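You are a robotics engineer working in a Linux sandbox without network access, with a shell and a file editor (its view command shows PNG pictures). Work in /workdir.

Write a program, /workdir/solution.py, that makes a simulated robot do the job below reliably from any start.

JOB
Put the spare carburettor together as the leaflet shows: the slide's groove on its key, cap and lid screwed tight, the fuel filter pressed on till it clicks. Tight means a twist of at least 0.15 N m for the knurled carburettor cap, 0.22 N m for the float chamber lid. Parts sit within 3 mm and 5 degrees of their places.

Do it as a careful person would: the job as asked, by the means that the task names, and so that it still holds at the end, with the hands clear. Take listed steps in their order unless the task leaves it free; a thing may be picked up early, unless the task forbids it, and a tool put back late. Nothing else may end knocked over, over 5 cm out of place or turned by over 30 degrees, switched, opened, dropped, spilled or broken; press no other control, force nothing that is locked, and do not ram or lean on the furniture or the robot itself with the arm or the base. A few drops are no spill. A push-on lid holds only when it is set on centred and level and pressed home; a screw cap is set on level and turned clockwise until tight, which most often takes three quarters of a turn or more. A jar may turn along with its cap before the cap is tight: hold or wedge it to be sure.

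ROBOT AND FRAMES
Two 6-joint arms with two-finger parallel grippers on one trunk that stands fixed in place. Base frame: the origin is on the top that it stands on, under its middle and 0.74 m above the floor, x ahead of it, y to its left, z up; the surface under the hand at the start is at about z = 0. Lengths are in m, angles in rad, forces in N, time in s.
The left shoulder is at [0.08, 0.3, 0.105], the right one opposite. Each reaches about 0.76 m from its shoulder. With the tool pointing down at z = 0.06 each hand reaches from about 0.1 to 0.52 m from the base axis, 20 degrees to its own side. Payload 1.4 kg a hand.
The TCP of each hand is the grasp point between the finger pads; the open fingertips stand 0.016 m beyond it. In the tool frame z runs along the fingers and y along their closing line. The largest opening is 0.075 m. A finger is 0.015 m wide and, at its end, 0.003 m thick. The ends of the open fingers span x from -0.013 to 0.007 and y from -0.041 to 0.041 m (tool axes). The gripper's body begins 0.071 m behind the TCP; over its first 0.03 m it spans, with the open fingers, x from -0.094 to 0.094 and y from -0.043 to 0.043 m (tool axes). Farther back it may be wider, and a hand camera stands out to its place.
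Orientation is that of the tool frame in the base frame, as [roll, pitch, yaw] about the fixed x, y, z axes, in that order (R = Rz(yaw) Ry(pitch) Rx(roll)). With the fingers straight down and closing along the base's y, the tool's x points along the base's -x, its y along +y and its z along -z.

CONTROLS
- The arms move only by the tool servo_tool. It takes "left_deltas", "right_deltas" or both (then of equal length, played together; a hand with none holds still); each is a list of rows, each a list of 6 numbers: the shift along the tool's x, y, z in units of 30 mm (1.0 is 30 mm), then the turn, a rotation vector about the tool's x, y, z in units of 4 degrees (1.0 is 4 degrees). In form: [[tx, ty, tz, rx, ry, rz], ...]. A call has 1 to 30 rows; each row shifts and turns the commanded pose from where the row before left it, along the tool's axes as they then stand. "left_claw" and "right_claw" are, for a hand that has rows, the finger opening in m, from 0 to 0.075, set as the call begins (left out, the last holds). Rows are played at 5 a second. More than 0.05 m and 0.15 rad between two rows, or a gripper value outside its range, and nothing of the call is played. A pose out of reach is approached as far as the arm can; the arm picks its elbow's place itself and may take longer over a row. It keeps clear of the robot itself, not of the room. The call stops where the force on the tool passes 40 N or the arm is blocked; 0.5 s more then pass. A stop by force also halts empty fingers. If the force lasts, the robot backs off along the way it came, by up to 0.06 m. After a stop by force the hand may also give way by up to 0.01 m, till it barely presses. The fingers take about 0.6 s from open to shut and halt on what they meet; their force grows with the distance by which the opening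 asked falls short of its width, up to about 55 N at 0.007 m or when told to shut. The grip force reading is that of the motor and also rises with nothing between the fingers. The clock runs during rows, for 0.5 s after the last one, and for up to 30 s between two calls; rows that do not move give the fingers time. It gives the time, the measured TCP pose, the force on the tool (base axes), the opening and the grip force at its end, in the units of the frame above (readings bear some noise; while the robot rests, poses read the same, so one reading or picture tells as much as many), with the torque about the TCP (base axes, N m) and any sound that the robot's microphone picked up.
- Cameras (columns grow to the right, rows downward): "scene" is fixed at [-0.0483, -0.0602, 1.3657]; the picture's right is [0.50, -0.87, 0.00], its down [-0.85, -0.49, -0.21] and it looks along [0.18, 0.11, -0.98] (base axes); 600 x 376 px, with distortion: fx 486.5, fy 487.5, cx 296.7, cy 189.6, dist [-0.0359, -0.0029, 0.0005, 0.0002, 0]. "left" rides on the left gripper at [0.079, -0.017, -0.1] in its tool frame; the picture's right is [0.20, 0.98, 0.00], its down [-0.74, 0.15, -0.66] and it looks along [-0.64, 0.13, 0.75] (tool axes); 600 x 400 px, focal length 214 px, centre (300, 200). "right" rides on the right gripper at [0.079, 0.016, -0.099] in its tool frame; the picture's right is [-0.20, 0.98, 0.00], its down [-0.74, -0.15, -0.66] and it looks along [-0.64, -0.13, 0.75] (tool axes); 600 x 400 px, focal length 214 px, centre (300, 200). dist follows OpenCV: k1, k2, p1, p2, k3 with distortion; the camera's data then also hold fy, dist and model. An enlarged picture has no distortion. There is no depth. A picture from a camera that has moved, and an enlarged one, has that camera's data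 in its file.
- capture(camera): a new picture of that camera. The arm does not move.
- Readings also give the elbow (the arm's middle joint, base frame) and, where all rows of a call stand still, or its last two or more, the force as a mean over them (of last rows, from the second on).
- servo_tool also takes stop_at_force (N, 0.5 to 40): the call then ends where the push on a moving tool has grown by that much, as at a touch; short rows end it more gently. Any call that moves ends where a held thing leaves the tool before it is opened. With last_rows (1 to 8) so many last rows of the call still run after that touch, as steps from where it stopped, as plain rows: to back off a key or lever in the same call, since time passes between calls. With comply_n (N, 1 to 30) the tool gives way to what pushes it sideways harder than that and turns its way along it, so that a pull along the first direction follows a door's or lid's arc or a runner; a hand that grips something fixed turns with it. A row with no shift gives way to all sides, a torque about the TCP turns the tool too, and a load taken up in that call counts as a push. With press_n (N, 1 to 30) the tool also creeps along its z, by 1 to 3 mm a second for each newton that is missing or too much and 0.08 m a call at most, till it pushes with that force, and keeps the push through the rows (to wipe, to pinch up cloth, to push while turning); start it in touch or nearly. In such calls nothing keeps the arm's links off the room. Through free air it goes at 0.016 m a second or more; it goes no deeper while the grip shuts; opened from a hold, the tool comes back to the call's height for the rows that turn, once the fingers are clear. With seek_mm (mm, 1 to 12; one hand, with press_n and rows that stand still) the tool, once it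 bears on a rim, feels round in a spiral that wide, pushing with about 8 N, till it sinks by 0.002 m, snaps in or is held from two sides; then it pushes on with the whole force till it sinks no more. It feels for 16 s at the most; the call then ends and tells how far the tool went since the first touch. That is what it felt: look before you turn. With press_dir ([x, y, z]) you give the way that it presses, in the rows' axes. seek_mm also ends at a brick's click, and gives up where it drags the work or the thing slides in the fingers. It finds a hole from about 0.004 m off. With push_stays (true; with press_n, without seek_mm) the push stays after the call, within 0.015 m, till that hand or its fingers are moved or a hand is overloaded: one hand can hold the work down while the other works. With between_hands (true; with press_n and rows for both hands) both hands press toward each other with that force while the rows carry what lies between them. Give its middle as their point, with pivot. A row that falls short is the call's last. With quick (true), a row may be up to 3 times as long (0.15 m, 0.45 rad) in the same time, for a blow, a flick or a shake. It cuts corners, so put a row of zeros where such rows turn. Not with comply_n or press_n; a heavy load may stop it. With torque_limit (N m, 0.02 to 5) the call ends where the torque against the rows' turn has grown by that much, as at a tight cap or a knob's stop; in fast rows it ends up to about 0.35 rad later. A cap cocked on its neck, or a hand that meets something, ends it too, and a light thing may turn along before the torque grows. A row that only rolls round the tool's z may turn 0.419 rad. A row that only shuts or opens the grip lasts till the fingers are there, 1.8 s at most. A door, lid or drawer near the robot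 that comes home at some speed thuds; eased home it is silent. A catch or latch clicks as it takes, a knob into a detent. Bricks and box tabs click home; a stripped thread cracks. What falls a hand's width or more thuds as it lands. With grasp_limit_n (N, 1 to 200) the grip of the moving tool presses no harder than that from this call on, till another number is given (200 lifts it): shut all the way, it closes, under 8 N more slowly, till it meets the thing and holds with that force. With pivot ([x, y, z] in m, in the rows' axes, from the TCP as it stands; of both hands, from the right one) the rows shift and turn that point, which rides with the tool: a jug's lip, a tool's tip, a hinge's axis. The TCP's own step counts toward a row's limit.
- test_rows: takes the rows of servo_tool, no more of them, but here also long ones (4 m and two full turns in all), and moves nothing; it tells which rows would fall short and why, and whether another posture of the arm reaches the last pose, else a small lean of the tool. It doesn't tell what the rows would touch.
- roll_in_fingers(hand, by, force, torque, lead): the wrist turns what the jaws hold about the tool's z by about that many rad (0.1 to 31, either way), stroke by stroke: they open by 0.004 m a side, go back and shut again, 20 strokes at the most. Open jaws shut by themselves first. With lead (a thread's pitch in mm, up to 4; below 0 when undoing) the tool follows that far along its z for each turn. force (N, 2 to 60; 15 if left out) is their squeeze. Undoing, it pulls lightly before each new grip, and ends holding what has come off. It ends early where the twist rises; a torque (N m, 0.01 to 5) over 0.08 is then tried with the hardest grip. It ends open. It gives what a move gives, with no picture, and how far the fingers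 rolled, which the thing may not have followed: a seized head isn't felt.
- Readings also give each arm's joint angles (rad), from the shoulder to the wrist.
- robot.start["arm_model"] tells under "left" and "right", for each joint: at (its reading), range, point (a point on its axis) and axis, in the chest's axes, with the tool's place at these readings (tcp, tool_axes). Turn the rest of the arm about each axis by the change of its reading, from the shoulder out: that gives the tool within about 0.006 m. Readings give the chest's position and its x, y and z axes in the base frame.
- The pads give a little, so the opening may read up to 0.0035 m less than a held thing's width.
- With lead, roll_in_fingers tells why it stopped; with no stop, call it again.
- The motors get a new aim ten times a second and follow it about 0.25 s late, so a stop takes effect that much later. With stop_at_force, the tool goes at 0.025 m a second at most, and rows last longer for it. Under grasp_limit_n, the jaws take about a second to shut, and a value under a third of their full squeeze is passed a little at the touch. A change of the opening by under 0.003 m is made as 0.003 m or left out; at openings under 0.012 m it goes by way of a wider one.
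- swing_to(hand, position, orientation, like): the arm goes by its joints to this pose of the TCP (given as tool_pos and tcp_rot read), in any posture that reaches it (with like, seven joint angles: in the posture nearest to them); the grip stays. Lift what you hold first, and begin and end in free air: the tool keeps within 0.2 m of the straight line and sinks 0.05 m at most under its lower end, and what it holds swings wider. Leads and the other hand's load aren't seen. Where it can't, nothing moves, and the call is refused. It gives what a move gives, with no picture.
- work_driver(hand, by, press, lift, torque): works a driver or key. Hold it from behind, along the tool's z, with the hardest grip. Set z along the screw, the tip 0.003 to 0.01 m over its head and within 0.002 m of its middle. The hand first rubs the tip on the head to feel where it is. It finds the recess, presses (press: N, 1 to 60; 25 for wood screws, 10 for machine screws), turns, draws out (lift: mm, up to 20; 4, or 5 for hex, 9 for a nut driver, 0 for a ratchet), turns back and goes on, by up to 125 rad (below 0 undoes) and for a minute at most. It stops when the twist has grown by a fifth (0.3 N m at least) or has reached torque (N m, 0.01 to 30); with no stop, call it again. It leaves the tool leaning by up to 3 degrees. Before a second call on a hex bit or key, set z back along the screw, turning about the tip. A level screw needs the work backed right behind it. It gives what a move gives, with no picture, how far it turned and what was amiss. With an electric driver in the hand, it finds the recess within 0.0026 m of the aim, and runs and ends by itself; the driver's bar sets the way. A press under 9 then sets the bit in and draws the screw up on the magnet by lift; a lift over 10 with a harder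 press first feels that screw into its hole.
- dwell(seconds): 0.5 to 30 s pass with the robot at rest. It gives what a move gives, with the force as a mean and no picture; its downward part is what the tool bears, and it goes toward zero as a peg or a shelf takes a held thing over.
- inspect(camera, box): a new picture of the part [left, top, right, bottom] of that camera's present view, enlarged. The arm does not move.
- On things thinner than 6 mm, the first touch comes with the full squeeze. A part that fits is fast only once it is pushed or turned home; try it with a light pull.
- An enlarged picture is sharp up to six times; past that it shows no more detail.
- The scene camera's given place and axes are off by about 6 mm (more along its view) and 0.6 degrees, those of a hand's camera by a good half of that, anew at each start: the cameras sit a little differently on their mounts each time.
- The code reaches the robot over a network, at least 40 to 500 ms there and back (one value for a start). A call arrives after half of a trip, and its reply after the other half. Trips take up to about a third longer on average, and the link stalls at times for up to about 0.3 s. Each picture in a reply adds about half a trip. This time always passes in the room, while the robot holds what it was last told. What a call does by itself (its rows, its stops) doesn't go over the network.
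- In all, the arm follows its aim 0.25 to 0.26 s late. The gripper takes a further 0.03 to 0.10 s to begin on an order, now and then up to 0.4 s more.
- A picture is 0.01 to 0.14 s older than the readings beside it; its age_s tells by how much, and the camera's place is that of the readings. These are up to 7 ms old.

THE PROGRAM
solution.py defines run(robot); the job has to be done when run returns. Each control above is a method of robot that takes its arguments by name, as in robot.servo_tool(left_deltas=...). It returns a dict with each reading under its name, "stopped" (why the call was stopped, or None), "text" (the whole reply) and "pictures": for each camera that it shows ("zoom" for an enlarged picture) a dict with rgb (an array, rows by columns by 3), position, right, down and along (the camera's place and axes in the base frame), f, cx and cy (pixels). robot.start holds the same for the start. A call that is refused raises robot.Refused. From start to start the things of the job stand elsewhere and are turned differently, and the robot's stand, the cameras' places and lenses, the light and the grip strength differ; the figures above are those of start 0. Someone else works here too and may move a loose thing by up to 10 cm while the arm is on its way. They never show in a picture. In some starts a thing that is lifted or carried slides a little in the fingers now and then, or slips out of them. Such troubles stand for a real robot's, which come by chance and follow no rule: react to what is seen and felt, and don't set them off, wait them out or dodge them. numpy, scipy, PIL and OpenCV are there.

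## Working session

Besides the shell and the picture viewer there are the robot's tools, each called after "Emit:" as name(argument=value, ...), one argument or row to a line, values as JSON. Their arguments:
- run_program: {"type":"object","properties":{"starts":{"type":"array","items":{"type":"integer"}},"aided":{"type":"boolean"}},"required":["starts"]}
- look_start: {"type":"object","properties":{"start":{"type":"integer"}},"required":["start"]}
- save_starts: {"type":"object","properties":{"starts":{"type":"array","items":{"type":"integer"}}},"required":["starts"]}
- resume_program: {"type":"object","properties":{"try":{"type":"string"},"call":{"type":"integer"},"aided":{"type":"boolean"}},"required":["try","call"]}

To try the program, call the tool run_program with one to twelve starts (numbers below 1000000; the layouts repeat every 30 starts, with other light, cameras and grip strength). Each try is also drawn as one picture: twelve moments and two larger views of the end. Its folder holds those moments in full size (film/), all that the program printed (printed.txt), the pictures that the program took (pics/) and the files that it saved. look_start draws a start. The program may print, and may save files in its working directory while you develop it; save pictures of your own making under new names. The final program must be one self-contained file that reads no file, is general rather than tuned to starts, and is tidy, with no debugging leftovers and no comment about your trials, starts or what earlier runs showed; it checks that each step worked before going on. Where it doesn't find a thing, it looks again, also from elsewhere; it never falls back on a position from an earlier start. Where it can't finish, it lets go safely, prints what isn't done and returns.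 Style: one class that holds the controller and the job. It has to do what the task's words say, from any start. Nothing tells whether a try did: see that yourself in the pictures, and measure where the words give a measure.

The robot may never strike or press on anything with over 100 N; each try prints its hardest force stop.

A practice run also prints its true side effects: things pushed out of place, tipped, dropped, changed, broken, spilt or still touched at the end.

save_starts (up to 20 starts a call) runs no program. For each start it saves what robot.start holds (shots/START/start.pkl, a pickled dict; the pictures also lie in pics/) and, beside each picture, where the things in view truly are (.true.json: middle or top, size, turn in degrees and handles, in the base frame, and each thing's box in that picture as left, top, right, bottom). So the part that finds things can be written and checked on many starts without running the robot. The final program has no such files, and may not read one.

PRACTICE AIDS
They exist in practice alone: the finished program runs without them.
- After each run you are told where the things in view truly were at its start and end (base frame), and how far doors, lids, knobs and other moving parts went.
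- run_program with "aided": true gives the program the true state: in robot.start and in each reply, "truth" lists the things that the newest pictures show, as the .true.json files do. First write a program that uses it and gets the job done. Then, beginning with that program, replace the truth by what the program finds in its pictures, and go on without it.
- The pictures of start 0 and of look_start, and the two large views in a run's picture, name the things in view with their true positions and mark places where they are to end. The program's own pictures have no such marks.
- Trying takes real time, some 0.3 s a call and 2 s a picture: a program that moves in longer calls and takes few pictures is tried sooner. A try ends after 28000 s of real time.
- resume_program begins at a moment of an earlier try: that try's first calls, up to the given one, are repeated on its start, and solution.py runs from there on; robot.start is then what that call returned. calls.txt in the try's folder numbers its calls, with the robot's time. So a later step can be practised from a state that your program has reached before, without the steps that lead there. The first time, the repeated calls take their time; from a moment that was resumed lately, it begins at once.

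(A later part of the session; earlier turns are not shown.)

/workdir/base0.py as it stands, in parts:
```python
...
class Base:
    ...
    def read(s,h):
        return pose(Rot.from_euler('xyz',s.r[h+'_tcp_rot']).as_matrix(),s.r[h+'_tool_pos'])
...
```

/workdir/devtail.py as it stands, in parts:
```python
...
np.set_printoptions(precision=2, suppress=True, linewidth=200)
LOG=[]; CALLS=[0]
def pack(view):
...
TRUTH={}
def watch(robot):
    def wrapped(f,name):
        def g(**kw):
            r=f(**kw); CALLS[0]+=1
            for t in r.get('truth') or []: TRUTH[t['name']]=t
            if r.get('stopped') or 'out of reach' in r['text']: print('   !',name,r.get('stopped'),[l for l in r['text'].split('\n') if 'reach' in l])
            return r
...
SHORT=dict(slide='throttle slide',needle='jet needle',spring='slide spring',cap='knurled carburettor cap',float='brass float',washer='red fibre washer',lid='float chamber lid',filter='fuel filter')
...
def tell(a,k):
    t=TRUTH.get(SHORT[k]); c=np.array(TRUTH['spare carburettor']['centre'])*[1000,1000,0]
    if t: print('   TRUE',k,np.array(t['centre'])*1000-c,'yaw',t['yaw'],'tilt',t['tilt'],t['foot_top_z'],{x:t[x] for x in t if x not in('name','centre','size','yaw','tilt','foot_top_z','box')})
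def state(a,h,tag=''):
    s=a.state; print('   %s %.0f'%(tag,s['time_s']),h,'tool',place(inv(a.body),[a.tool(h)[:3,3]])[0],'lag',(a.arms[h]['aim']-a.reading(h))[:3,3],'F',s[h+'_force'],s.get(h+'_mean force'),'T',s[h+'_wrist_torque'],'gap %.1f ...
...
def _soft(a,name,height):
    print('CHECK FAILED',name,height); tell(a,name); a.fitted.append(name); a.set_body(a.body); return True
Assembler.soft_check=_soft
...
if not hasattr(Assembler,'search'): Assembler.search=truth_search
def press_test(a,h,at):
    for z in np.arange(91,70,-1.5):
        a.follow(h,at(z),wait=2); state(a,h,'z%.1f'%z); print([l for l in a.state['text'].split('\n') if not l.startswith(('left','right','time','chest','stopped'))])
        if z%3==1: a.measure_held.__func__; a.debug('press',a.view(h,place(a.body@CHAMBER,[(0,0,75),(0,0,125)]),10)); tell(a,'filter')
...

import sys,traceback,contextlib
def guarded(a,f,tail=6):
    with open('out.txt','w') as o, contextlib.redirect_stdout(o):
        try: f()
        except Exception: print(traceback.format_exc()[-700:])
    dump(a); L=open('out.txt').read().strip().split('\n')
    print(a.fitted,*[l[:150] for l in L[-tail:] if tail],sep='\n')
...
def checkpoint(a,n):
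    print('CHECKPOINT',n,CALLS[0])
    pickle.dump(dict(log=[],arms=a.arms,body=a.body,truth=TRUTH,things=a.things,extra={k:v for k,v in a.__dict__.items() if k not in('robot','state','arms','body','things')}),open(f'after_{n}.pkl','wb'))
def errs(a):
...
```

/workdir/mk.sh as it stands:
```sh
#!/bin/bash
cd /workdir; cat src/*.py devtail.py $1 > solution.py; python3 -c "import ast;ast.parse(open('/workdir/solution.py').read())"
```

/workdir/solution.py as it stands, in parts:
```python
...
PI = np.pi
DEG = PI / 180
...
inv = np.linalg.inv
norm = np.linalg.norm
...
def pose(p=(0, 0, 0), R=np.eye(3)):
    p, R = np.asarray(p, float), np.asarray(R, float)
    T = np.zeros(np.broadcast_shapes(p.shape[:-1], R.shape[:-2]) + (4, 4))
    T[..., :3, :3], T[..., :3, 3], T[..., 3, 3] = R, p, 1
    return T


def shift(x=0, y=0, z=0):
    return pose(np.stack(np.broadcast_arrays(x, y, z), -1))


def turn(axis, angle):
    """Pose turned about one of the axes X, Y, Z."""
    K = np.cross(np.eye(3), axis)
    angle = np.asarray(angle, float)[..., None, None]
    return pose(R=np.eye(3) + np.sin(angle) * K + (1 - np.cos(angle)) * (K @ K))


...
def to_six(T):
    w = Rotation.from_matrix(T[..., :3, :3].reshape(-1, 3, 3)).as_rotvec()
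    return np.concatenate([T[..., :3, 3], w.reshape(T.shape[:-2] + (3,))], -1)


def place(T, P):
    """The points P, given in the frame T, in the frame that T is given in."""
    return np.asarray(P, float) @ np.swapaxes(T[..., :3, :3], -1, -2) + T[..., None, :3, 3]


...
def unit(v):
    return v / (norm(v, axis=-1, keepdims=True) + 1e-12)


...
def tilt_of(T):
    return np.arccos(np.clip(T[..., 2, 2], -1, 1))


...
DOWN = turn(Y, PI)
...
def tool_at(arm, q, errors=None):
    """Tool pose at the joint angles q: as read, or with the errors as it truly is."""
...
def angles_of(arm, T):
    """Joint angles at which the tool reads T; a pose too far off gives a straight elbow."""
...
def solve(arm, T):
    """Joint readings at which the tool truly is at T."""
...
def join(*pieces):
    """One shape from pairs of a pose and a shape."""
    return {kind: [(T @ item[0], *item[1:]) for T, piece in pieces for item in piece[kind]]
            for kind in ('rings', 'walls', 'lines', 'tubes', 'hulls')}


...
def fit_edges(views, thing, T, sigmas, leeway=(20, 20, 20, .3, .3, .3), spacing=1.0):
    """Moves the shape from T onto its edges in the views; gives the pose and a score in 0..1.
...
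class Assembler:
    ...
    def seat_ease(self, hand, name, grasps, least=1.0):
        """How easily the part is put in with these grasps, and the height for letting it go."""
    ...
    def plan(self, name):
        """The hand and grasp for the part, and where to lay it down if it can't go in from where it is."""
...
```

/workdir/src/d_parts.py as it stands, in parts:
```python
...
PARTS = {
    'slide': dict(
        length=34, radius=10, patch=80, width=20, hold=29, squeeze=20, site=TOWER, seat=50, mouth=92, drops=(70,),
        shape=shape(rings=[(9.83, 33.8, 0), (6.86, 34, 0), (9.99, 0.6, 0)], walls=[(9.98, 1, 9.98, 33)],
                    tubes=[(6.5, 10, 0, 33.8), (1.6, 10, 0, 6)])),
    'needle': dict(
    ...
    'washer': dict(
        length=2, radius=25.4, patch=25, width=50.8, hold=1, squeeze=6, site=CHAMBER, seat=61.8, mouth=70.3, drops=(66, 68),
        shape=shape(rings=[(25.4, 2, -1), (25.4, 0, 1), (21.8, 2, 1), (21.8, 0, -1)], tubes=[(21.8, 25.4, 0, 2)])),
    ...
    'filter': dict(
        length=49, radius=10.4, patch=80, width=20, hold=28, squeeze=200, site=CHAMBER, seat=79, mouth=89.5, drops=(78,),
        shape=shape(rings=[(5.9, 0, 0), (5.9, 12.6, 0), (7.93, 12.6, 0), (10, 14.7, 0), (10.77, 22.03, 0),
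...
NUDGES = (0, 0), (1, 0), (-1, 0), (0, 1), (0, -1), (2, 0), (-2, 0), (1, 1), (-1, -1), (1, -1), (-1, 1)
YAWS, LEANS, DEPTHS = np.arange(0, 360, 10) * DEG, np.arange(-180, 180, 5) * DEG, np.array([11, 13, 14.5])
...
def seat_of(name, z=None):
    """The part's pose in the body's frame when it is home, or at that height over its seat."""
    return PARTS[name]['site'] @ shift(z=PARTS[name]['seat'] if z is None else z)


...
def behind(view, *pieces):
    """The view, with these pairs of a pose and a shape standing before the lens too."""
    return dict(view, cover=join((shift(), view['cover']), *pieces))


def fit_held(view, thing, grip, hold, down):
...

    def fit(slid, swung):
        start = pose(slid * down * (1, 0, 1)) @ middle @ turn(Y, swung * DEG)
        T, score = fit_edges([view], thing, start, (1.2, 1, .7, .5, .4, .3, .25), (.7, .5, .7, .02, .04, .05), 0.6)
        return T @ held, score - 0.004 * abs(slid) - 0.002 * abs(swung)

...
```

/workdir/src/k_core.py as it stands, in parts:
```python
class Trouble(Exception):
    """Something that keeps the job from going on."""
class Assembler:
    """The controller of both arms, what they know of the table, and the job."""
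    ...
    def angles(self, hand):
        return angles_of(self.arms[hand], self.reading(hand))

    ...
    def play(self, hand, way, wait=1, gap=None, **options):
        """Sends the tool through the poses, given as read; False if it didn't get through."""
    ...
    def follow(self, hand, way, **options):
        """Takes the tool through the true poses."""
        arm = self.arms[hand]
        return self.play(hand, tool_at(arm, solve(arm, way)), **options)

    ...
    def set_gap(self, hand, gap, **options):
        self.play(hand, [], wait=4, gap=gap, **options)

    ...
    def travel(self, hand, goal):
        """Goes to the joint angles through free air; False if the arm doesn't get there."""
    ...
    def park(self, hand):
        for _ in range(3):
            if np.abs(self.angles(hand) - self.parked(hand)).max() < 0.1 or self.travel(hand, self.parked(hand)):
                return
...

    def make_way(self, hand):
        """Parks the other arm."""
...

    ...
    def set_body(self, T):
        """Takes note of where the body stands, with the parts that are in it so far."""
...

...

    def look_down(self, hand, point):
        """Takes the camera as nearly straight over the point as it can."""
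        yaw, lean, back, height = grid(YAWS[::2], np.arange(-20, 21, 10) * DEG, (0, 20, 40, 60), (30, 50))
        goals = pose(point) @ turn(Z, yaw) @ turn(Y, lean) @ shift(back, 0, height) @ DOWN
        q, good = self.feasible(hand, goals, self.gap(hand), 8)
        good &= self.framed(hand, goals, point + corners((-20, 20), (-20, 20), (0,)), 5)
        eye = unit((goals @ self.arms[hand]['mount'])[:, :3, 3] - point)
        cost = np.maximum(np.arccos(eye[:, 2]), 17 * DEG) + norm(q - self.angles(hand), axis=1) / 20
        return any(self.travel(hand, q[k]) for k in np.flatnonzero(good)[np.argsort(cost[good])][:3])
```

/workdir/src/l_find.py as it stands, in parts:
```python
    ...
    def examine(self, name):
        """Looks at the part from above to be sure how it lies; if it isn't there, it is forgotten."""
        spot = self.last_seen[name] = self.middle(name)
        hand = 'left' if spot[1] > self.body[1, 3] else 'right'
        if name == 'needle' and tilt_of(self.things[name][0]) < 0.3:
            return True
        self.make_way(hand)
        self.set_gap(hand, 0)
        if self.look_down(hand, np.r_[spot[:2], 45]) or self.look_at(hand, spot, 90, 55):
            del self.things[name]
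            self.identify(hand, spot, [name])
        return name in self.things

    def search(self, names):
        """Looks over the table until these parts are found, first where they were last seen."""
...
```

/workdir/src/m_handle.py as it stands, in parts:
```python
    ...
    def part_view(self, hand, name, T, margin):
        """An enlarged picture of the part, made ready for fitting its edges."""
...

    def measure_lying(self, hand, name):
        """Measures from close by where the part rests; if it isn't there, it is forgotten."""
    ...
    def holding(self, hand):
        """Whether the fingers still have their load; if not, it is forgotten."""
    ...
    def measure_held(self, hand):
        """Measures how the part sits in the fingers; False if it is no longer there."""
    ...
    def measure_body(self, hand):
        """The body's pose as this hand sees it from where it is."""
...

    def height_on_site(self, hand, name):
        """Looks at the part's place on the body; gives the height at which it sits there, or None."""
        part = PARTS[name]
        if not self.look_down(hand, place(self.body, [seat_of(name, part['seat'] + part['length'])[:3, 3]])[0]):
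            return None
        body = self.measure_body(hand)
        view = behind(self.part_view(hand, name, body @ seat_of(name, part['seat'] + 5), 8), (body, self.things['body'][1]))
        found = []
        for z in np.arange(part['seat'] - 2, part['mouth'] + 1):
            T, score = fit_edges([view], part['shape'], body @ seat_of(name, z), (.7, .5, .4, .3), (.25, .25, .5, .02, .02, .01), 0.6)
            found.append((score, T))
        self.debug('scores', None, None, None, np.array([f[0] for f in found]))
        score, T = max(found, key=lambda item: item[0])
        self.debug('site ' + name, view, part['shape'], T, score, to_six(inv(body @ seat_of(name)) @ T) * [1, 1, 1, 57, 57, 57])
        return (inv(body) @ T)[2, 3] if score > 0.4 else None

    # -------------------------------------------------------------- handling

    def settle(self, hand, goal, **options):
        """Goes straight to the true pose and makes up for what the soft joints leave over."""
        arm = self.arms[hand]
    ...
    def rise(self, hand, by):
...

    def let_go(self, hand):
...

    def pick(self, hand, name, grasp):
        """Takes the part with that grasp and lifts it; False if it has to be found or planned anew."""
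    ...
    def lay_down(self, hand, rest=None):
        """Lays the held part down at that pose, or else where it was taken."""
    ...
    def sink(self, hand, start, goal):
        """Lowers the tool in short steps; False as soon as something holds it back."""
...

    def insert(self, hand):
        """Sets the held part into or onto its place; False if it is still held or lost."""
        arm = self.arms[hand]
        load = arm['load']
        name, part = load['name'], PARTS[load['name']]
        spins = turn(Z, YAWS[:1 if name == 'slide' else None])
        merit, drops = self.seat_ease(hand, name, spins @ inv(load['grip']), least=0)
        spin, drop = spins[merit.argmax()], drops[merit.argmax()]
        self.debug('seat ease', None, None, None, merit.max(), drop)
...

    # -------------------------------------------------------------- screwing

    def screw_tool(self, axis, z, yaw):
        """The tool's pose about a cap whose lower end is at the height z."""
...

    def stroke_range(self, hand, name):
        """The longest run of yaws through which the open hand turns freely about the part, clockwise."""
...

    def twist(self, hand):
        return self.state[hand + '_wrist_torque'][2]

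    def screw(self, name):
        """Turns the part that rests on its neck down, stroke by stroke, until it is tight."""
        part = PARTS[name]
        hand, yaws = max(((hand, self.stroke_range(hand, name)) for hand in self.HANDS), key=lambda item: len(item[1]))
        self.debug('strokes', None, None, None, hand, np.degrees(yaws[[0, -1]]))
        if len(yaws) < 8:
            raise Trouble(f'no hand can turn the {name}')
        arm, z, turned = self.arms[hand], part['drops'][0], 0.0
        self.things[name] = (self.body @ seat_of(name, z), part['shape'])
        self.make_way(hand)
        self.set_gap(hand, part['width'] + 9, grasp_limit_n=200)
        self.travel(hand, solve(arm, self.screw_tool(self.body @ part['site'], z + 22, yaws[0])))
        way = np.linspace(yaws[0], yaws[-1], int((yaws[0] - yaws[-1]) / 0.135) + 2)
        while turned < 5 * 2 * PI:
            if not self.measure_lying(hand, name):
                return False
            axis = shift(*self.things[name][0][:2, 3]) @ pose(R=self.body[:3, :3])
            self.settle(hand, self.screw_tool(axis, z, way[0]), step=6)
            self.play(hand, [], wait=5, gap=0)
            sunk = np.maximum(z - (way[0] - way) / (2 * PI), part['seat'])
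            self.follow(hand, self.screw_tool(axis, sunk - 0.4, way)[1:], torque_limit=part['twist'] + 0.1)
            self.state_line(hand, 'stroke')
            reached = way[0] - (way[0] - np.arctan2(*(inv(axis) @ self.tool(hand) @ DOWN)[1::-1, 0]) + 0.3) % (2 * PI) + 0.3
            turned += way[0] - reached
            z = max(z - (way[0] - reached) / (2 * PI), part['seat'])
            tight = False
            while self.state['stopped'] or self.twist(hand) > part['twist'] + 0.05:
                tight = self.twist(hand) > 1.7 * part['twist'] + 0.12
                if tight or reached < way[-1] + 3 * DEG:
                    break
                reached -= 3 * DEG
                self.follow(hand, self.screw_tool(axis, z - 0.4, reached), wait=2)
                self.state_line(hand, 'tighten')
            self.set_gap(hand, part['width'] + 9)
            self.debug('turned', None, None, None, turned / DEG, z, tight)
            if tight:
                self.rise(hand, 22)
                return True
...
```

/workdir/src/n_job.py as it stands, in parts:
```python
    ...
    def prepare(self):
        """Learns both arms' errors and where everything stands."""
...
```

```bash
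cd /workdir; python3 - <<'EOF'
def sub(path, old, new):
    s=open(path).read(); assert s.count(old)==1, (path, s.count(old), old[:60]); open(path,'w').write(s.replace(old,new))
s=open('src/m_handle.py').read()
i=s.index('    def twist(')
s=s[:i]+'''    def twist(self, hand):
        return self.state[hand + '_wrist_torque'][2]

    def tighten(self, hand, name, tools, idle):
        """Goes through the tool poses while the twist lasts; True once that is well over what the part needs."""
        for step, tool in enumerate(tools):
            self.follow(hand, tool, wait=2)
            self.state_line(hand, 'tighten')
            twist = self.twist(hand) - idle
            if twist > PARTS[name]['twist'] + (0.17 if step < 25 else 0.05):
                return True
            if step > 3 and twist < 0.08:
                break
        return False

    def screw(self, name):
        """Turns the part on its neck down, stroke by stroke, until it is tight; False if it isn't there."""
        part = PARTS[name]
        hand, yaws = max(((hand, self.stroke_range(hand, name)) for hand in self.HANDS), key=lambda item: len(item[1]))
        self.debug('strokes', None, None, None, hand, np.degrees(yaws[[0, -1]]))
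        z, gap = part['drops'][0], part['width'] + 9
        self.things[name] = (self.body @ seat_of(name, z), part['shape'])
        self.make_way(hand)
        self.set_gap(hand, gap, grasp_limit_n=200)
        if len(yaws) < 8 or not self.travel(
                hand, solve(self.arms[hand], self.screw_tool(self.body @ part['site'], z + 22, yaws[0]))):
            raise Trouble(f'no hand can turn the {name}')
        way = np.linspace(yaws[0], yaws[-1], int((yaws[0] - yaws[-1]) / 0.135) + 2)
        turned, idle, tight = 0.0, [0.06], False
        for _ in range(int(6 * 2 * PI / np.ptp(way))):
            if self.measure_lying(hand, name):
                axis = shift(*self.things[name][0][:2, 3]) @ pose(R=self.body[:3, :3])
            elif not turned:
                break
            self.settle(hand, self.screw_tool(axis, z, way[0]), step=6)
            self.play(hand, [], wait=5, gap=0)
            sunk = np.maximum(z - (way[0] - way) / (2 * PI), part['seat'])
            free = self.follow(hand, self.screw_tool(axis, sunk - 0.4, way)[1:], torque_limit=part['twist'] + 0.1)
            self.state_line(hand, 'stroke')
            stroke = (way[0] - self.yaw_about(hand, axis) + 0.3) % (2 * PI) - 0.3
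            turned += stroke
            z = max(z - stroke / (2 * PI), part['seat'])
            if free:
                idle.append(self.twist(hand))
            else:
                onward = np.arange(way[0] - stroke - 2 * DEG, way[-1], -2 * DEG)
                tight = self.tighten(hand, name, self.screw_tool(axis, z - 0.4, onward), np.median(idle))
            self.set_gap(hand, gap)
            self.things[name] = (axis @ shift(z=z), part['shape'])
            self.debug('turned', None, None, None, turned / DEG, z, tight, np.median(idle))
            if tight:
                break
            behind_by = (way[0] - self.yaw_about(hand, axis) + 0.3) % (2 * PI) - 0.3
            self.follow(hand, self.screw_tool(axis, z, way[way > way[0] - behind_by][::-1]), wait=2)
        self.rise(hand, 22)
        if turned and not tight:
            raise Trouble(f'the {name} turns without getting tight')
        return tight
'''
s=s.replace('''            stroke = (way[0] - self.yaw_about(hand, axis) + 0.3) % (2 * PI) - 0.3
''','''            stroke = self.turned_from(hand, axis, way[0])
''').replace('''            behind_by = (way[0] - self.yaw_about(hand, axis) + 0.3) % (2 * PI) - 0.3
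            self.follow(hand, self.screw_tool(axis, z, way[way > way[0] - behind_by][::-1]), wait=2)
''','''            back = way[way[0] - way < max(self.turned_from(hand, axis, way[0]), 0.01)][::-1]
            self.follow(hand, self.screw_tool(axis, z, back), wait=2)
''').replace('''    def tighten(self''','''    def turned_from(self, hand, axis, yaw):
        """How far the tool has turned clockwise about the axis from that yaw."""
        return (yaw - np.arctan2(*(inv(axis) @ self.tool(hand) @ DOWN)[1::-1, 0]) + 0.3) % (2 * PI) - 0.3

    def tighten(self''')
i=s.index('    def insert('); j=s.index('    # -------------------------------------------------------------- screwing')
s=s[:i]+'''    def press(self, hand, tool_at_height):
        """Presses the held part straight down, harder and harder, then eases off; True if it clicked.

        Each soft joint is sent past its place by as much as its share of the push bends it.
        """
        arm = self.arms[hand]
        grip = arm['load']['grip']

        def pushing(force):
            off = inv(tool_at_height(0) @ grip) @ self.tool(hand) @ grip
            q = solve(arm, tool_at_height(off[2, 3]))
            heights = [(tool_at(arm, q + step * np.eye(6), arm['errors']) @ grip)[:, 2, 3] for step in (0, 0.001)]
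            return tool_at(arm, q - np.multiply.outer(force, np.subtract(*heights) / -STIFFNESS)), off

        for force in np.arange(2, 36, 2.0):
            steady = self.play(hand, pushing(force)[0], wait=3)
            clicked, off = 'snap' in self.state['text'], pushing(force)[1]
            self.press_line(hand, force, off)
            if clicked or not steady or norm(off[:2, 3]) > 6 or tilt_of(off) > 12 * DEG:
                break
        self.play(hand, pushing(np.linspace(force * steady, 0, 8))[0], wait=3)
        return clicked

    def insert(self, hand):
        """Sets the held part into or onto its place; False if it is still held or lost."""
        arm = self.arms[hand]
        load = arm['load']
        name, part = load['name'], PARTS[load['name']]
        spins = turn(Z, YAWS[:1 if name == 'slide' else None])
        merit, drops = self.seat_ease(hand, name, spins @ inv(load['grip']), least=0)
        spin, drop = spins[merit.argmax()], drops[merit.argmax()]
        self.debug('seat ease', None, None, None, merit.max(), drop)
        if merit.max() == -np.inf:
            return False
        if not self.travel(hand, solve(arm, self.body @ seat_of(name, part['mouth'] + 10) @ spin @ inv(load['grip']))):
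            self.debug('NO WAY')
            return False
        for ahead, aside in NUDGES[:None if name == 'needle' else 5]:
            ways = unit(self.tool(hand)[:3, 1] * (1, 1, 0))
            nudge = pose((aside * ways + ahead * np.cross(ways, Z)) * (1.6 if name == 'needle' else 0.8))
            if name == 'slide':
                spin = turn(Z, 4 * DEG * (ahead + 2 * aside))

            def tool_at_height(z):
                return nudge @ body @ seat_of(name, z) @ spin @ inv(load['grip'])

            for over in (4, 2.5):
                body = self.measure_body(hand)
                if not self.measure_held(hand):
                    return False
                self.settle(hand, tool_at_height(part['mouth'] + over), step=5)
            sunk = self.sink(hand, tool_at_height(part['mouth'] + over), tool_at_height(drop))
            clicked = name == 'filter' and self.press(hand, tool_at_height)
            if not self.measure_held(hand):
                return False
            high = (inv(body @ seat_of(name, drop)) @ self.tool(hand) @ load['grip'])[2, 3]
            self.debug('inserted', None, None, None, high, drop, clicked)
            if clicked or name != 'filter' and high < (3.5 if sunk else 1.5):
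                self.let_go(hand)
                self.rise(hand, 22)
                return True
            self.rise(hand, part['mouth'] + 6 - drop - high)
        return False

'''+s[j:]
i=s.index('    def height_on_site('); j=s.index('    # -------------------------------------------------------------- handling')
s=s[:i]+'''    def height_on_site(self, hand, name):
        """Looks at the part's place on the body; gives the height at which it sits there, or None."""
        part = PARTS[name]
        top = place(self.body @ seat_of(name), [part['length'] * Z])[0]
        self.things[name] = (self.body @ seat_of(name), part['shape'])
        for avoid in (None, self.angles(hand), 'again'):
            if not self.look_down(hand, top, None if avoid is None else self.tool(hand)):
                continue
            body = self.measure_body(hand)
            view = self.part_view(hand, name, body @ seat_of(name, part['seat'] + 5), 8)
            view = behind(view, (body, self.things['body'][1]))
            fits = [fit_edges([view], part['shape'], body @ seat_of(name, z), (.7, .5, .4, .3),
                              (.25, .25, .5, .02, .02, .01), 0.6) for z in np.arange(part['seat'] - 2, part['mouth'] + 1)]
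            T, score = max(fits, key=lambda fit: fit[1])
            self.debug('site ' + name, view, part['shape'], T, score, to_six(inv(body @ seat_of(name)) @ T) * [1, 1, 1, 57, 57, 57])
            if score > 0.4:
                return (inv(body) @ T)[2, 3]
        return None

'''.replace("for avoid in (None, self.angles(hand), 'again'):\n            if not self.look_down(hand, top, None if avoid is None else self.tool(hand)):","for look in range(3):\n            if not self.look_down(hand, top, elsewhere=look > 0):")+s[j:]
open('src/m_handle.py','w').write(s)
sub('src/k_core.py','''    def look_down(self, hand, point):
        """Takes the camera as nearly straight over the point as it can."""''','''    def look_down(self, hand, point, elsewhere=False):
        """Takes the camera as nearly straight over the point as it can, or to another side of it."""''')
sub('src/k_core.py','''        cost = np.maximum(np.arccos(eye[:, 2]), 17 * DEG) + norm(q - self.angles(hand), axis=1) / 20
''','''        far = norm(q - self.angles(hand), axis=1)
        cost = np.maximum(np.arccos(eye[:, 2]), 17 * DEG) + (np.abs(far - 1.2) / 4 if elsewhere else far / 20)
''')
sub('src/d_parts.py',"width=50.8, hold=1, squeeze=6","width=50.8, hold=1, squeeze=2")
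sub('src/d_parts.py',"mouth=89.5, drops=(78,)","mouth=89.5, drops=(86,)")
sub('src/l_find.py',"""        if name == 'needle' and tilt_of(self.things[name][0]) < 0.3:
""","""        if self.things[name][0][2, 3] > 45 or name == 'needle' and tilt_of(self.things[name][0]) < 0.3:
""")
s=open('src/n_job.py').read()
i=s.index('    def fit(')
s=s[:i]+'''    def bring(self, name):
        """One go at taking the part from where it lies to its place; False if it isn't there yet."""
        self.search([name])
        if not self.examine(name):
            return False
        hand, grasp, rest = self.plan(name)
        if not self.pick(hand, name, grasp):
            return False
        if rest is None and self.insert(hand):
            return True
        if self.holding(hand):
            self.lay_down(hand, rest)
        return False

    def fit(self, name):
        """Puts one part in and checks that it is home: by its twist, its click, or its height."""
        part = PARTS[name]
        for _ in range(10):
            if not self.bring(name):
                continue
            home = self.screw(name) if 'twist' in part else name == 'filter'
            height = self.height_on_site(self.active, name)
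            if not home and 'twist' not in part and height is not None:
                home = height < part['seat'] + (9 if name == 'spring' else 4.5)
            del self.things[name]
            if home or self.soft_check(name, height):
                self.fitted.append(name)
                self.set_body(self.body)
                return
            if height is not None:
                self.things[name] = (self.body @ seat_of(name, height), part['shape'])
        raise Trouble(f'the {name} does not go in')

    def clear_away(self):
        """Lays down what is still held and takes both hands out of the way."""
        for hand in sorted(self.HANDS, key=lambda hand: hand != self.active):
            try:
                if self.holding(hand):
                    self.lay_down(hand)
                self.park(hand)
            except (Trouble, self.robot.Refused) as trouble:
                print(f'The {hand} hand stays where it is: {trouble}')

    def do_job(self):
        try:
            self.prepare()
            for name in PARTS:
                self.fit(name)
        except (Trouble, self.robot.Refused) as trouble:
            print(f'Stopped: {trouble}')
        self.clear_away()
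        undone = [name for name in PARTS if name not in self.fitted]
        print('Not fitted: ' + ', '.join(undone) if undone else 'The carburettor is put together.')
'''
open('src/n_job.py','w').write(s)
sub('devtail.py',"""            r=f(**kw); CALLS[0]+=1
""","""            if CALLS[0]>BUDGET[0]: raise RuntimeError('call budget')
            r=f(**kw); CALLS[0]+=1
            if 'heard' in r['text']: print('   HEARD #%d'%CALLS[0],[l for l in r['text'].split('\\n') if 'heard' in l])
""")
sub('devtail.py',"LOG=[]; CALLS=[0]","LOG=[]; CALLS=[0]; BUDGET=[1100]")
sub('devtail.py',"tell(a,name); a.fitted.append(name); a.set_body(a.body); return True","tell(a,name); t=TRUTH.get(SHORT[name]); return False")
s=open('devtail.py').read()
i=s.index('def press_test'); j=s.index('import sys,traceback')
s=s[:i]+'''def press_line(a,h,force,off):
    arm=a.arms[h]; q=a.angles(h); T=tool_at(arm,q); M=tool_at(arm,q+1e-4*np.eye(6))
    J=np.c_[(M[:,:3,3]-T[:3,3])/1000,to_six(M@inv(T))[:,3:]]/1e-4
    F=a.state.get(h+'_mean force') or a.state[h+'_force']
    print('   press %d'%force,'off',to_six(off)*[1,1,1,57,57,57],'F',F,'dq',((angles_of(arm,arm['aim'])-q)*1000).round(),'tau',-J@np.r_[a.state[h+'_force'],a.state[h+'_wrist_torque']])
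Assembler.press_line=press_line

'''+s[j:]
open('devtail.py','w').write(s)
EOF
cat > x9.py <<'EOF'
def run(robot):
    a=Assembler(watch(robot))
    def f():
        try:
            try: a.prepare()
            finally: errs(a)
            checkpoint(a,'prepare'); del LOG[:]
            for n in PARTS:
                print('=======',n); a.fit(n); tell(a,n); checkpoint(a,n)
        except Trouble as e: print('TROUBLE',e)
        a.clear_away()
    guarded(a,f,2)
EOF
./mk.sh x9.py; python3 -m pyflakes solution.py 2>/dev/null | head
```

```text
(no output)
```

```bash
cd /workdir; python3 - <<'EOF'
def sub(path, old, new):
    s=open(path).read(); assert s.count(old)==1, (path, s.count(old), old[:60]); open(path,'w').write(s.replace(old,new))
sub('src/d_parts.py',"mouth=89.5, drops=(86,)","mouth=89.5, drops=(78,)")
sub('src/m_handle.py',"""            sunk = self.sink(hand, tool_at_height(part['mouth'] + over), tool_at_height(drop))
""","""            sunk = self.sink(hand, tool_at_height(part['mouth'] + over), tool_at_height(drop + 8 * (name == 'filter')))
""")
sub('src/m_handle.py',"        return clicked\n","        return clicked or 'snap' in self.state['text']\n")
EOF
./mk.sh x9.py
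```

```text
(no output)
```

Emit:
run_program(
  starts=[0,1,2,3,5,7,8,9,10,13,14,19],
  aided=true,
)

```text
start 0: the program ran to its end; ended at 1821 s after 746 calls; force stops 0; side effects: cb gasket broken; picture: runs/027_start0/film.png
truly, at the start (base frame, m): spare carburettor middle [0.285, 0.077, 0.046], turned -90.0 degrees; throttle slide middle [0.207, 0.473, 0.017], turned -106.0 degrees; jet needle middle [0.385, 0.297, 0.033], turned -90.0 degrees; slide spring middle [0.391, 0.221, 0.005], turned -11.0 degrees; brass float middle [0.197, -0.235, 0.018], turned -164.0 degrees; red fibre washer middle [0.3, -0.233, 0.018], turned -90.0 degrees; float chamber lid middle [0.405, -0.192, 0.022], turned -144.0 degrees; fuel filter middle [0.461, -0.055, 0.01], turned -133.0 degrees; slide parts board middle [0.345, 0.342, 0.023], turned -90.0 degrees; float parts board middle [0.345, -0.188, 0.01], turned -90.0 degrees; carburettor leaflet middle [0.614, 0.039, 0.133], turned -95.0 degrees
truly, at the end (base frame, m): spare carburettor middle [0.285, 0.077, 0.046], turned -90.0 degrees; throttle slide middle [0.285, 0.107, 0.067], turned -89.0 degrees; jet needle middle [0.285, 0.107, 0.054], turned -127.0 degrees; brass float middle [0.285, 0.045, 0.05], turned 179.0 degrees; red fibre washer middle [0.286, 0.046, 0.068], turned -138.0 degrees; knurled carburettor cap middle [0.285, 0.107, 0.096], turned -105.0 degrees; float chamber lid middle [0.405, -0.192, 0.022], turned -144.0 degrees; fuel filter middle [0.461, -0.055, 0.01], turned -133.0 degrees; slide parts board middle [0.345, 0.342, 0.023], turned -90.0 degrees; float parts board middle [0.345, -0.188, 0.01], turned -90.0 degrees
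['slide', 'needle', 'spring', 'cap', 'float']
 1816 #745 survey
TROUBLE the washer is not to be seen

start 1: the program ran to its end; ended at 1020 s after 453 calls; force stops 0; side effects: none; picture: runs/027_start1/film.png
truly, at the start (base frame, m): spare carburettor middle [0.235, 0.027, 0.046], turned -90.0 degrees; throttle slide middle [0.242, 0.366, 0.026], turned -124.0 degrees; slide spring middle [0.39, 0.193, 0.013], turned 37.0 degrees; brass float middle [0.14, -0.191, 0.018], turned 129.0 degrees; red fibre washer middle [0.25, -0.283, 0.018], turned -90.0 degrees; knurled carburettor cap middle [0.335, 0.174, 0.013], turned 56.0 degrees; float chamber lid middle [0.178, -0.264, 0.018], turned -86.0 degrees; fuel filter middle [0.285, -0.097, 0.01], turned 102.0 degrees; float parts board middle [0.295, -0.238, 0.01], turned -90.0 degrees; slide parts board middle [0.244, 0.347, 0.023], turned -78.0 degrees; carburettor leaflet middle [0.517, -0.027, 0.133], turned -91.0 degrees
truly, at the end (base frame, m): spare carburettor middle [0.235, 0.027, 0.046], turned -90.0 degrees; throttle slide middle [0.235, 0.057, 0.067], turned -90.0 degrees; jet needle middle [0.235, 0.057, 0.054], turned -67.0 degrees; brass float middle [0.14, -0.191, 0.018], turned 129.0 degrees; red fibre washer middle [0.25, -0.283, 0.018], turned -90.0 degrees; knurled carburettor cap middle [0.232, 0.059, 0.101], turned 7.0 degrees; float chamber lid middle [0.178, -0.264, 0.018], turned -86.0 degrees; fuel filter middle [0.285, -0.097, 0.01], turned 102.0 degrees; slide parts board middle [0.244, 0.347, 0.023], turned -78.0 degrees; float parts board middle [0.295, -0.238, 0.01], turned -90.0 degrees; carburettor leaflet middle [0.517, -0.027, 0.133],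 turned -91.0 degrees
['slide', 'needle', 'spring']
 1016 #452 survey
TROUBLE the cap is not to be seen

start 2: the program ran to its end; ended at 924 s after 424 calls; force stops 0; side effects: none; picture: runs/027_start2/film.png
truly, at the start (base frame, m): spare carburettor middle [0.235, 0.027, 0.046], turned -90.0 degrees; throttle slide middle [0.437, 0.43, 0.017], turned -107.0 degrees; jet needle middle [0.335, 0.247, 0.033], turned -90.0 degrees; slide spring middle [0.321, 0.133, 0.013], turned 14.0 degrees; brass float middle [0.367, -0.114, 0.018], turned 117.0 degrees; red fibre washer middle [0.23, -0.292, 0.018], turned -92.0 degrees; knurled carburettor cap middle [0.447, 0.357, 0.013], turned 97.0 degrees; float chamber lid middle [0.225, -0.141, 0.021], turned 90.0 degrees; fuel filter middle [0.143, -0.247, 0.01], turned 68.0 degrees; slide parts board middle [0.295, 0.292, 0.023], turned -90.0 degrees; float parts board middle [0.277, -0.249, 0.01], turned -92.0 degrees; carburettor leaflet middle [0.537, 0.031, 0.133], turned -98.0 degrees
truly, at the end (base frame, m): spare carburettor middle [0.235, 0.027, 0.046], turned -90.0 degrees; throttle slide middle [0.235, 0.057, 0.067], turned -91.0 degrees; jet needle middle [0.235, 0.057, 0.054], turned -129.0 degrees; slide spring middle [0.231, 0.056, 0.093], turned -134.0 degrees; brass float middle [0.367, -0.114, 0.018], turned 117.0 degrees; red fibre washer middle [0.23, -0.292, 0.018], turned -92.0 degrees; knurled carburettor cap middle [0.447, 0.357, 0.013], turned 97.0 degrees; float chamber lid middle [0.225, -0.141, 0.021], turned 90.0 degrees; fuel filter middle [0.143, -0.247, 0.01], turned 68.0 degrees; slide parts board middle [0.295, 0.292, 0.023], turned -90.0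 degrees; float parts board middle [0.277, -0.249, 0.01], turned -92.0 degrees; carburettor leaflet middle [0.537, 0.031, 0.133], turned -98.0 degrees
['slide', 'needle']
  894 #422 spot 0.56 spring [231.6  570.16  15.  ] 87.68
TROUBLE no hand can bring the spring from where it lies

start 3: the program ran to its end; ended at 1302 s after 628 calls; force stops 0; side effects: cb gasket broken; picture: runs/027_start3/film.png
truly, at the start (base frame, m): spare carburettor middle [0.235, 0.027, 0.046], turned -90.0 degrees; throttle slide middle [0.394, 0.316, 0.01], turned -80.0 degrees; jet needle middle [0.316, 0.288, 0.033], turned -83.0 degrees; slide spring middle [0.41, 0.284, 0.013], turned -89.0 degrees; brass float middle [0.382, -0.093, 0.018], turned 59.0 degrees; red fibre washer middle [0.236, -0.274, 0.018], turned -87.0 degrees; knurled carburettor cap middle [0.376, 0.161, 0.013], turned 174.0 degrees; float chamber lid middle [0.138, -0.144, 0.013], turned 88.0 degrees; fuel filter middle [0.423, -0.255, 0.01], turned -159.0 degrees; slide parts board middle [0.271, 0.328, 0.023], turned -83.0 degrees; float parts board middle [0.279, -0.228, 0.01], turned -87.0 degrees; carburettor leaflet middle [0.564, 0.045, 0.133], turned -90.0 degrees
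truly, at the end (base frame, m): spare carburettor middle [0.235, 0.027, 0.046], turned -90.0 degrees; throttle slide middle [0.235, 0.057, 0.067], turned -88.0 degrees; slide spring middle [0.235, 0.057, 0.079], turned -72.0 degrees; red fibre washer middle [0.236, -0.005, 0.063], turned -124.0 degrees; knurled carburettor cap middle [0.235, 0.057, 0.096], turned 167.0 degrees; float chamber lid middle [0.235, -0.005, 0.076], turned 24.0 degrees; fuel filter middle [0.235, -0.005, 0.104], turned 100.0 degrees; slide parts board middle [0.271, 0.328, 0.023], turned -82.0 degrees; float parts board middle [0.279, -0.228, 0.01], turned -87.0 degrees
['slide', 'needle', 'spring', 'cap', 'float', 'washer', 'lid', 'filter']
   TRUE filter [  0. -32. 104.] yaw 100.0 tilt 0 [0.079, 0.129] {}
CHECKPOINT filter 627

start 5: the program ran to its end; ended at 1300 s after 668 calls; force stops 0; side effects: cb gasket broken; picture: runs/027_start5/film.png
truly, at the start (base frame, m): spare carburettor middle [0.235, -0.023, 0.046], turned -90.0 degrees; throttle slide middle [0.436, 0.229, 0.017], turned -179.0 degrees; slide spring middle [0.278, 0.133, 0.013], turned -108.0 degrees; brass float middle [0.362, -0.291, 0.027], turned -7.0 degrees; red fibre washer middle [0.25, -0.333, 0.018], turned -90.0 degrees; knurled carburettor cap middle [0.21, 0.222, 0.022], turned 114.0 degrees; float chamber lid middle [0.155, -0.4, 0.013], turned -92.0 degrees; fuel filter middle [0.35, -0.149, 0.01], turned -64.0 degrees; float parts board middle [0.295, -0.288, 0.01], turned -90.0 degrees; slide parts board middle [0.261, 0.291, 0.023], turned -80.0 degrees; carburettor leaflet middle [0.576, -0.042, 0.133], turned -89.0 degrees
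truly, at the end (base frame, m): spare carburettor middle [0.235, -0.023, 0.046], turned -90.0 degrees; throttle slide middle [0.235, 0.007, 0.067], turned -89.0 degrees; red fibre washer middle [0.235, -0.055, 0.063], turned -134.0 degrees; knurled carburettor cap middle [0.235, 0.007, 0.096], turned -178.0 degrees; float chamber lid middle [0.235, -0.055, 0.076], turned -156.0 degrees; fuel filter middle [0.235, -0.055, 0.104], turned 97.0 degrees; slide parts board middle [0.261, 0.291, 0.023], turned -80.0 degrees; float parts board middle [0.295, -0.288, 0.01], turned -90.0 degrees; carburettor leaflet middle [0.576, -0.042, 0.133], turned -89.0 degrees
['slide', 'needle', 'spring', 'cap', 'float', 'washer', 'lid', 'filter']
   TRUE filter [  0. -32. 104.] yaw 97.0 tilt 0 [0.079, 0.129] {}
CHECKPOINT filter 667

start 7: the program ran to its end; ended at 1092 s after 615 calls; force stops 0; side effects: none; picture: runs/027_start7/film.png
truly, at the start (base frame, m): spare carburettor middle [0.285, -0.073, 0.046], turned -90.0 degrees; throttle slide middle [0.24, 0.342, 0.017], turned -25.0 degrees; jet needle middle [0.385, 0.147, 0.033], turned -90.0 degrees; slide spring middle [0.263, 0.16, 0.022], turned -13.0 degrees; brass float middle [0.186, -0.429, 0.018], turned 72.0 degrees; red fibre washer middle [0.3, -0.383, 0.018], turned -90.0 degrees; knurled carburettor cap middle [0.428, 0.237, 0.022], turned 18.0 degrees; float chamber lid middle [0.19, -0.283, 0.013], turned 50.0 degrees; fuel filter middle [0.28, -0.208, 0.01], turned -29.0 degrees; float parts board middle [0.345, -0.338, 0.01], turned -90.0 degrees; slide parts board middle [0.345, 0.192, 0.023], turned -90.0 degrees; carburettor leaflet middle [0.583, -0.018, 0.133],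 turned -94.0 degrees
truly, at the end (base frame, m): spare carburettor middle [0.285, -0.073, 0.046], turned -90.0 degrees; knurled carburettor cap middle [0.285, -0.043, 0.096], turned 138.0 degrees; float chamber lid middle [0.285, -0.105, 0.076], turned -99.0 degrees; fuel filter middle [0.285, -0.105, 0.104], turned -81.0 degrees; float parts board middle [0.345, -0.338, 0.01], turned -90.0 degrees; slide parts board middle [0.345, 0.192, 0.023], turned -90.0 degrees
['slide', 'needle', 'spring', 'cap', 'float', 'washer', 'lid', 'filter']
   TRUE filter [  0. -32. 104.] yaw -81.0 tilt 0 [0.079, 0.129] {}
CHECKPOINT filter 614

start 8: the program ran to its end; ended at 1129 s after 607 calls; force stops 0; side effects: cb gasket broken; picture: runs/027_start8/film.png
truly, at the start (base frame, m): spare carburettor middle [0.285, 0.077, 0.046], turned -90.0 degrees; throttle slide middle [0.455, 0.241, 0.017], turned -93.0 degrees; jet needle middle [0.385, 0.297, 0.033], turned -90.0 degrees; slide spring middle [0.272, 0.35, 0.022], turned -9.0 degrees; brass float middle [0.202, -0.118, 0.018], turned 40.0 degrees; red fibre washer middle [0.3, -0.233, 0.018], turned -90.0 degrees; knurled carburettor cap middle [0.361, 0.2, 0.013], turned 161.0 degrees; float chamber lid middle [0.427, -0.028, 0.013], turned -66.0 degrees; fuel filter middle [0.358, -0.13, 0.019], turned 126.0 degrees; slide parts board middle [0.345, 0.342, 0.023], turned -90.0 degrees; float parts board middle [0.345, -0.188, 0.01], turned -90.0 degrees; carburettor leaflet middle [0.604, 0.116, 0.133], turned -91.0 degrees
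truly, at the end (base frame, m): spare carburettor middle [0.285, 0.077, 0.046], turned -90.0 degrees; throttle slide middle [0.285, 0.107, 0.067], turned -89.0 degrees; jet needle middle [0.284, 0.107, 0.054], turned -44.0 degrees; slide spring middle [0.284, 0.108, 0.079], turned -18.0 degrees; knurled carburettor cap middle [0.285, 0.107, 0.096], turned -174.0 degrees; float chamber lid middle [0.285, 0.045, 0.076], turned -77.0 degrees; fuel filter middle [0.285, 0.045, 0.104], turned -50.0 degrees; slide parts board middle [0.345, 0.342, 0.023], turned -90.0 degrees; float parts board middle [0.345, -0.188, 0.01], turned -90.0 degrees; carburettor leaflet middle [0.604, 0.116, 0.133], turned -91.0 degrees
['slide', 'needle', 'spring', 'cap', 'float', 'washer', 'lid', 'filter']
   TRUE filter [  0. -32. 104.] yaw -50.0 tilt 2 [0.079, 0.129] {}
CHECKPOINT filter 606

start 9: the program ran to its end; ended at 1031 s after 524 calls; force stops 0; side effects: none; picture: runs/027_start9/film.png
truly, at the start (base frame, m): spare carburettor middle [0.235, 0.077, 0.046], turned -90.0 degrees; throttle slide middle [0.334, 0.323, 0.026], turned -25.0 degrees; slide spring middle [0.305, 0.405, 0.022], turned 28.0 degrees; brass float middle [0.286, -0.071, 0.018], turned 58.0 degrees; red fibre washer middle [0.254, -0.266, 0.018], turned -83.0 degrees; knurled carburettor cap middle [0.306, 0.506, 0.019], turned -28.0 degrees; float chamber lid middle [0.343, -0.227, 0.022], turned 48.0 degrees; fuel filter middle [0.248, -0.342, 0.011], turned -90.0 degrees; float parts board middle [0.293, -0.216, 0.01], turned -83.0 degrees; slide parts board middle [0.273, 0.398, 0.023], turned -122.0 degrees; carburettor leaflet middle [0.535, 0.018, 0.133], turned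 -94.0 degrees
truly, at the end (base frame, m): spare carburettor middle [0.235, 0.077, 0.046], turned -90.0 degrees; throttle slide middle [0.235, 0.107, 0.067], turned -90.0 degrees; jet needle middle [0.235, 0.107, 0.054], turned 125.0 degrees; slide spring middle [0.235, 0.107, 0.079], turned 15.0 degrees; brass float middle [0.286, -0.071, 0.018], turned 58.0 degrees; red fibre washer middle [0.254, -0.266, 0.018], turned -83.0 degrees; knurled carburettor cap middle [0.306, 0.506, 0.019], turned -28.0 degrees; float chamber lid middle [0.343, -0.227, 0.022], turned 48.0 degrees; fuel filter middle [0.248, -0.342, 0.011], turned -90.0 degrees; slide parts board middle [0.273, 0.399, 0.023], turned -122.0 degrees; float parts board middle [0.293, -0.216, 0.01], turned -83.0 degrees; carburettor leaflet middle [0.535, 0.018, 0.133], turned -94.0 degrees
['slide', 'needle']
 1003 #522 spot 0.46 spring [239.15 644.54  15.  ] 90.33
TROUBLE no hand can bring the spring from where it lies

start 10: the program ran to its end; ended at 1415 s after 747 calls; force stops 0; side effects: cb gasket broken; picture: runs/027_start10/film.png
truly, at the start (base frame, m): spare carburettor middle [0.285, 0.027, 0.046], turned -90.0 degrees; throttle slide middle [0.213, 0.224, 0.017], turned 23.0 degrees; jet needle middle [0.422, 0.292, 0.033], turned -83.0 degrees; slide spring middle [0.425, 0.321, 0.022], turned -130.0 degrees; brass float middle [0.44, -0.283, 0.018], turned -176.0 degrees; red fibre washer middle [0.215, -0.318, 0.018], turned -98.0 degrees; knurled carburettor cap middle [0.382, 0.287, 0.022], turned -172.0 degrees; float chamber lid middle [0.26, -0.125, 0.013], turned 119.0 degrees; fuel filter middle [0.474, -0.221, 0.01], turned 57.0 degrees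; slide parts board middle [0.377, 0.331, 0.023], turned -83.0 degrees; float parts board middle [0.265, -0.28, 0.01], turned -98.0 degrees; carburettor leaflet middle [0.614, 0.057, 0.133], turned -87.0 degrees
truly, at the end (base frame, m): spare carburettor middle [0.285, 0.027, 0.046], turned -90.0 degrees; jet needle middle [0.285, 0.057, 0.054], turned -79.0 degrees; slide spring middle [0.286, 0.057, 0.079], turned -173.0 degrees; red fibre washer middle [0.285, -0.006, 0.063], turned 97.0 degrees; knurled carburettor cap middle [0.285, 0.057, 0.096], turned 109.0 degrees; float chamber lid middle [0.285, -0.005, 0.076], turned 12.0 degrees; fuel filter middle [0.286, -0.005, 0.104], turned 174.0 degrees; slide parts board middle [0.378, 0.331, 0.023], turned -83.0 degrees; float parts board middle [0.265, -0.28, 0.01], turned -98.0 degrees
['slide', 'needle', 'spring', 'cap', 'float', 'washer', 'lid', 'filter']
   TRUE filter [  1. -32. 104.] yaw 174.0 tilt 1 [0.079, 0.129] {}
CHECKPOINT filter 745

start 13: the program ran to its end; ended at 309 s after 133 calls; force stops 0; side effects: none; picture: runs/027_start13/film.png
truly, at the start (base frame, m): spare carburettor middle [0.285, 0.027, 0.046], turned -90.0 degrees; throttle slide middle [0.195, 0.408, 0.017], turned 23.0 degrees; jet needle middle [0.385, 0.247, 0.033], turned -90.0 degrees; slide spring middle [0.199, 0.264, 0.013], turned 8.0 degrees; brass float middle [0.229, -0.137, 0.023], turned 49.0 degrees; red fibre washer middle [0.265, -0.29, 0.018], turned -76.0 degrees; knurled carburettor cap middle [0.485, 0.302, 0.013], turned 16.0 degrees; float chamber lid middle [0.305, -0.124, 0.02], turned -65.0 degrees; fuel filter middle [0.202, -0.229, 0.019], turned 12.0 degrees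; slide parts board middle [0.345, 0.292, 0.023], turned -90.0 degrees; float parts board middle [0.298, -0.236, 0.01], turned -76.0 degrees; carburettor leaflet middle [0.588, 0.028, 0.133], turned -91.0 degrees
truly, at the end (base frame, m): spare carburettor middle [0.285, 0.027, 0.046], turned -90.0 degrees; throttle slide middle [0.198, 0.314, 0.017], turned 24.0 degrees; slide spring middle [0.199, 0.264, 0.013], turned 8.0 degrees; brass float middle [0.229, -0.137, 0.023], turned 49.0 degrees; red fibre washer middle [0.265, -0.29, 0.018], turned -76.0 degrees; knurled carburettor cap middle [0.485, 0.302, 0.013], turned 16.0 degrees; float chamber lid middle [0.305, -0.124, 0.02], turned -65.0 degrees; fuel filter middle [0.202, -0.229, 0.019], turned 12.0 degrees; slide parts board middle [0.345, 0.292, 0.023], turned -90.0 degrees; float parts board middle [0.298, -0.236, 0.01], turned -76.0 degrees; carburettor leaflet middle [0.588, 0.028, 0.133], turned -91.0 degrees
[]
Refused: row 1 steps farther than a row can; nothing moved

start 14: the program ran to its end; ended at 1282 s after 572 calls; force stops 0; side effects: cb gasket broken; picture: runs/027_start14/film.png
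truly, at the start (base frame, m): spare carburettor middle [0.285, 0.027, 0.046], turned -90.0 degrees; throttle slide middle [0.299, 0.381, 0.026], turned -7.0 degrees; jet needle middle [0.383, 0.297, 0.033], turned -73.0 degrees; slide spring middle [0.408, 0.399, 0.022], turned 147.0 degrees; brass float middle [0.466, -0.259, 0.018], turned 34.0 degrees; red fibre washer middle [0.261, -0.318, 0.018], turned -100.0 degrees; knurled carburettor cap middle [0.449, 0.248, 0.018], turned -106.0 degrees; float chamber lid middle [0.424, -0.095, 0.013], turned -178.0 degrees; fuel filter middle [0.388, -0.274, 0.019], turned 157.0 degrees; slide parts board middle [0.332, 0.328, 0.023], turned -73.0 degrees; float parts board middle [0.313, -0.281, 0.01], turned -100.0 degrees; carburettor leaflet middle [0.627, 0.001, 0.133], turned -89.0 degrees
truly, at the end (base frame, m): spare carburettor middle [0.285, 0.027, 0.046], turned -90.0 degrees; throttle slide middle [0.285, 0.057, 0.067], turned -90.0 degrees; jet needle middle [0.285, 0.057, 0.054], turned -169.0 degrees; slide spring middle [0.285, 0.057, 0.079], turned 151.0 degrees; knurled carburettor cap middle [0.285, 0.057, 0.096], turned -154.0 degrees; float chamber lid middle [0.285, -0.005, 0.076], turned -14.0 degrees; fuel filter middle [0.285, -0.005, 0.104], turned -58.0 degrees; slide parts board middle [0.332, 0.328, 0.023], turned -73.0 degrees; float parts board middle [0.313, -0.281, 0.01], turned -100.0 degrees
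['slide', 'needle', 'spring', 'cap', 'float', 'washer', 'lid', 'filter']
   TRUE filter [  0. -32. 104.] yaw -58.0 tilt 1 [0.079, 0.129] {}
CHECKPOINT filter 571

start 19: the program ran to its end; ended at 448 s after 145 calls; force stops 0; side effects: none; picture: runs/027_start19/film.png
truly, at the start (base frame, m): spare carburettor middle [0.285, 0.127, 0.046], turned -90.0 degrees; jet needle middle [0.346, 0.391, 0.033], turned -81.0 degrees; slide spring middle [0.274, 0.378, 0.022], turned 98.0 degrees; brass float middle [0.266, -0.022, 0.018], turned 94.0 degrees; red fibre washer middle [0.298, -0.215, 0.018], turned -91.0 degrees; knurled carburettor cap middle [0.398, 0.491, 0.018], turned -112.0 degrees; float chamber lid middle [0.387, -0.081, 0.022], turned 139.0 degrees; fuel filter middle [0.314, -0.109, 0.019], turned 83.0 degrees; float parts board middle [0.344, -0.17, 0.01], turned -91.0 degrees; slide parts board middle [0.299, 0.428, 0.023], turned -81.0 degrees; carburettor leaflet middle [0.595, 0.21, 0.133], turned -81.0 degrees
truly, at the end (base frame, m): spare carburettor middle [0.285, 0.127, 0.046], turned -90.0 degrees; throttle slide middle [0.163, 0.011, 0.017], turned -115.0 degrees; jet needle middle [0.346, 0.391, 0.033], turned -80.0 degrees; slide spring middle [0.274, 0.378, 0.022], turned 98.0 degrees; brass float middle [0.266, -0.022, 0.018], turned 94.0 degrees; red fibre washer middle [0.298, -0.215, 0.018], turned -91.0 degrees; knurled carburettor cap middle [0.398, 0.491, 0.018], turned -112.0 degrees; float chamber lid middle [0.387, -0.081, 0.022], turned 139.0 degrees; fuel filter middle [0.314, -0.109, 0.019], turned 83.0 degrees; slide parts board middle [0.299, 0.428, 0.023], turned -80.0 degrees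; float parts board middle [0.344, -0.17, 0.01], turned -91.0 degrees; carburettor leaflet middle [0.595, 0.21, 0.133], turned -81.0 degrees
[]
  416 #143 spot 0.55 slide [161.61  19.17  17.91] 0.77
TROUBLE no hand can bring the slide from where it lies
```

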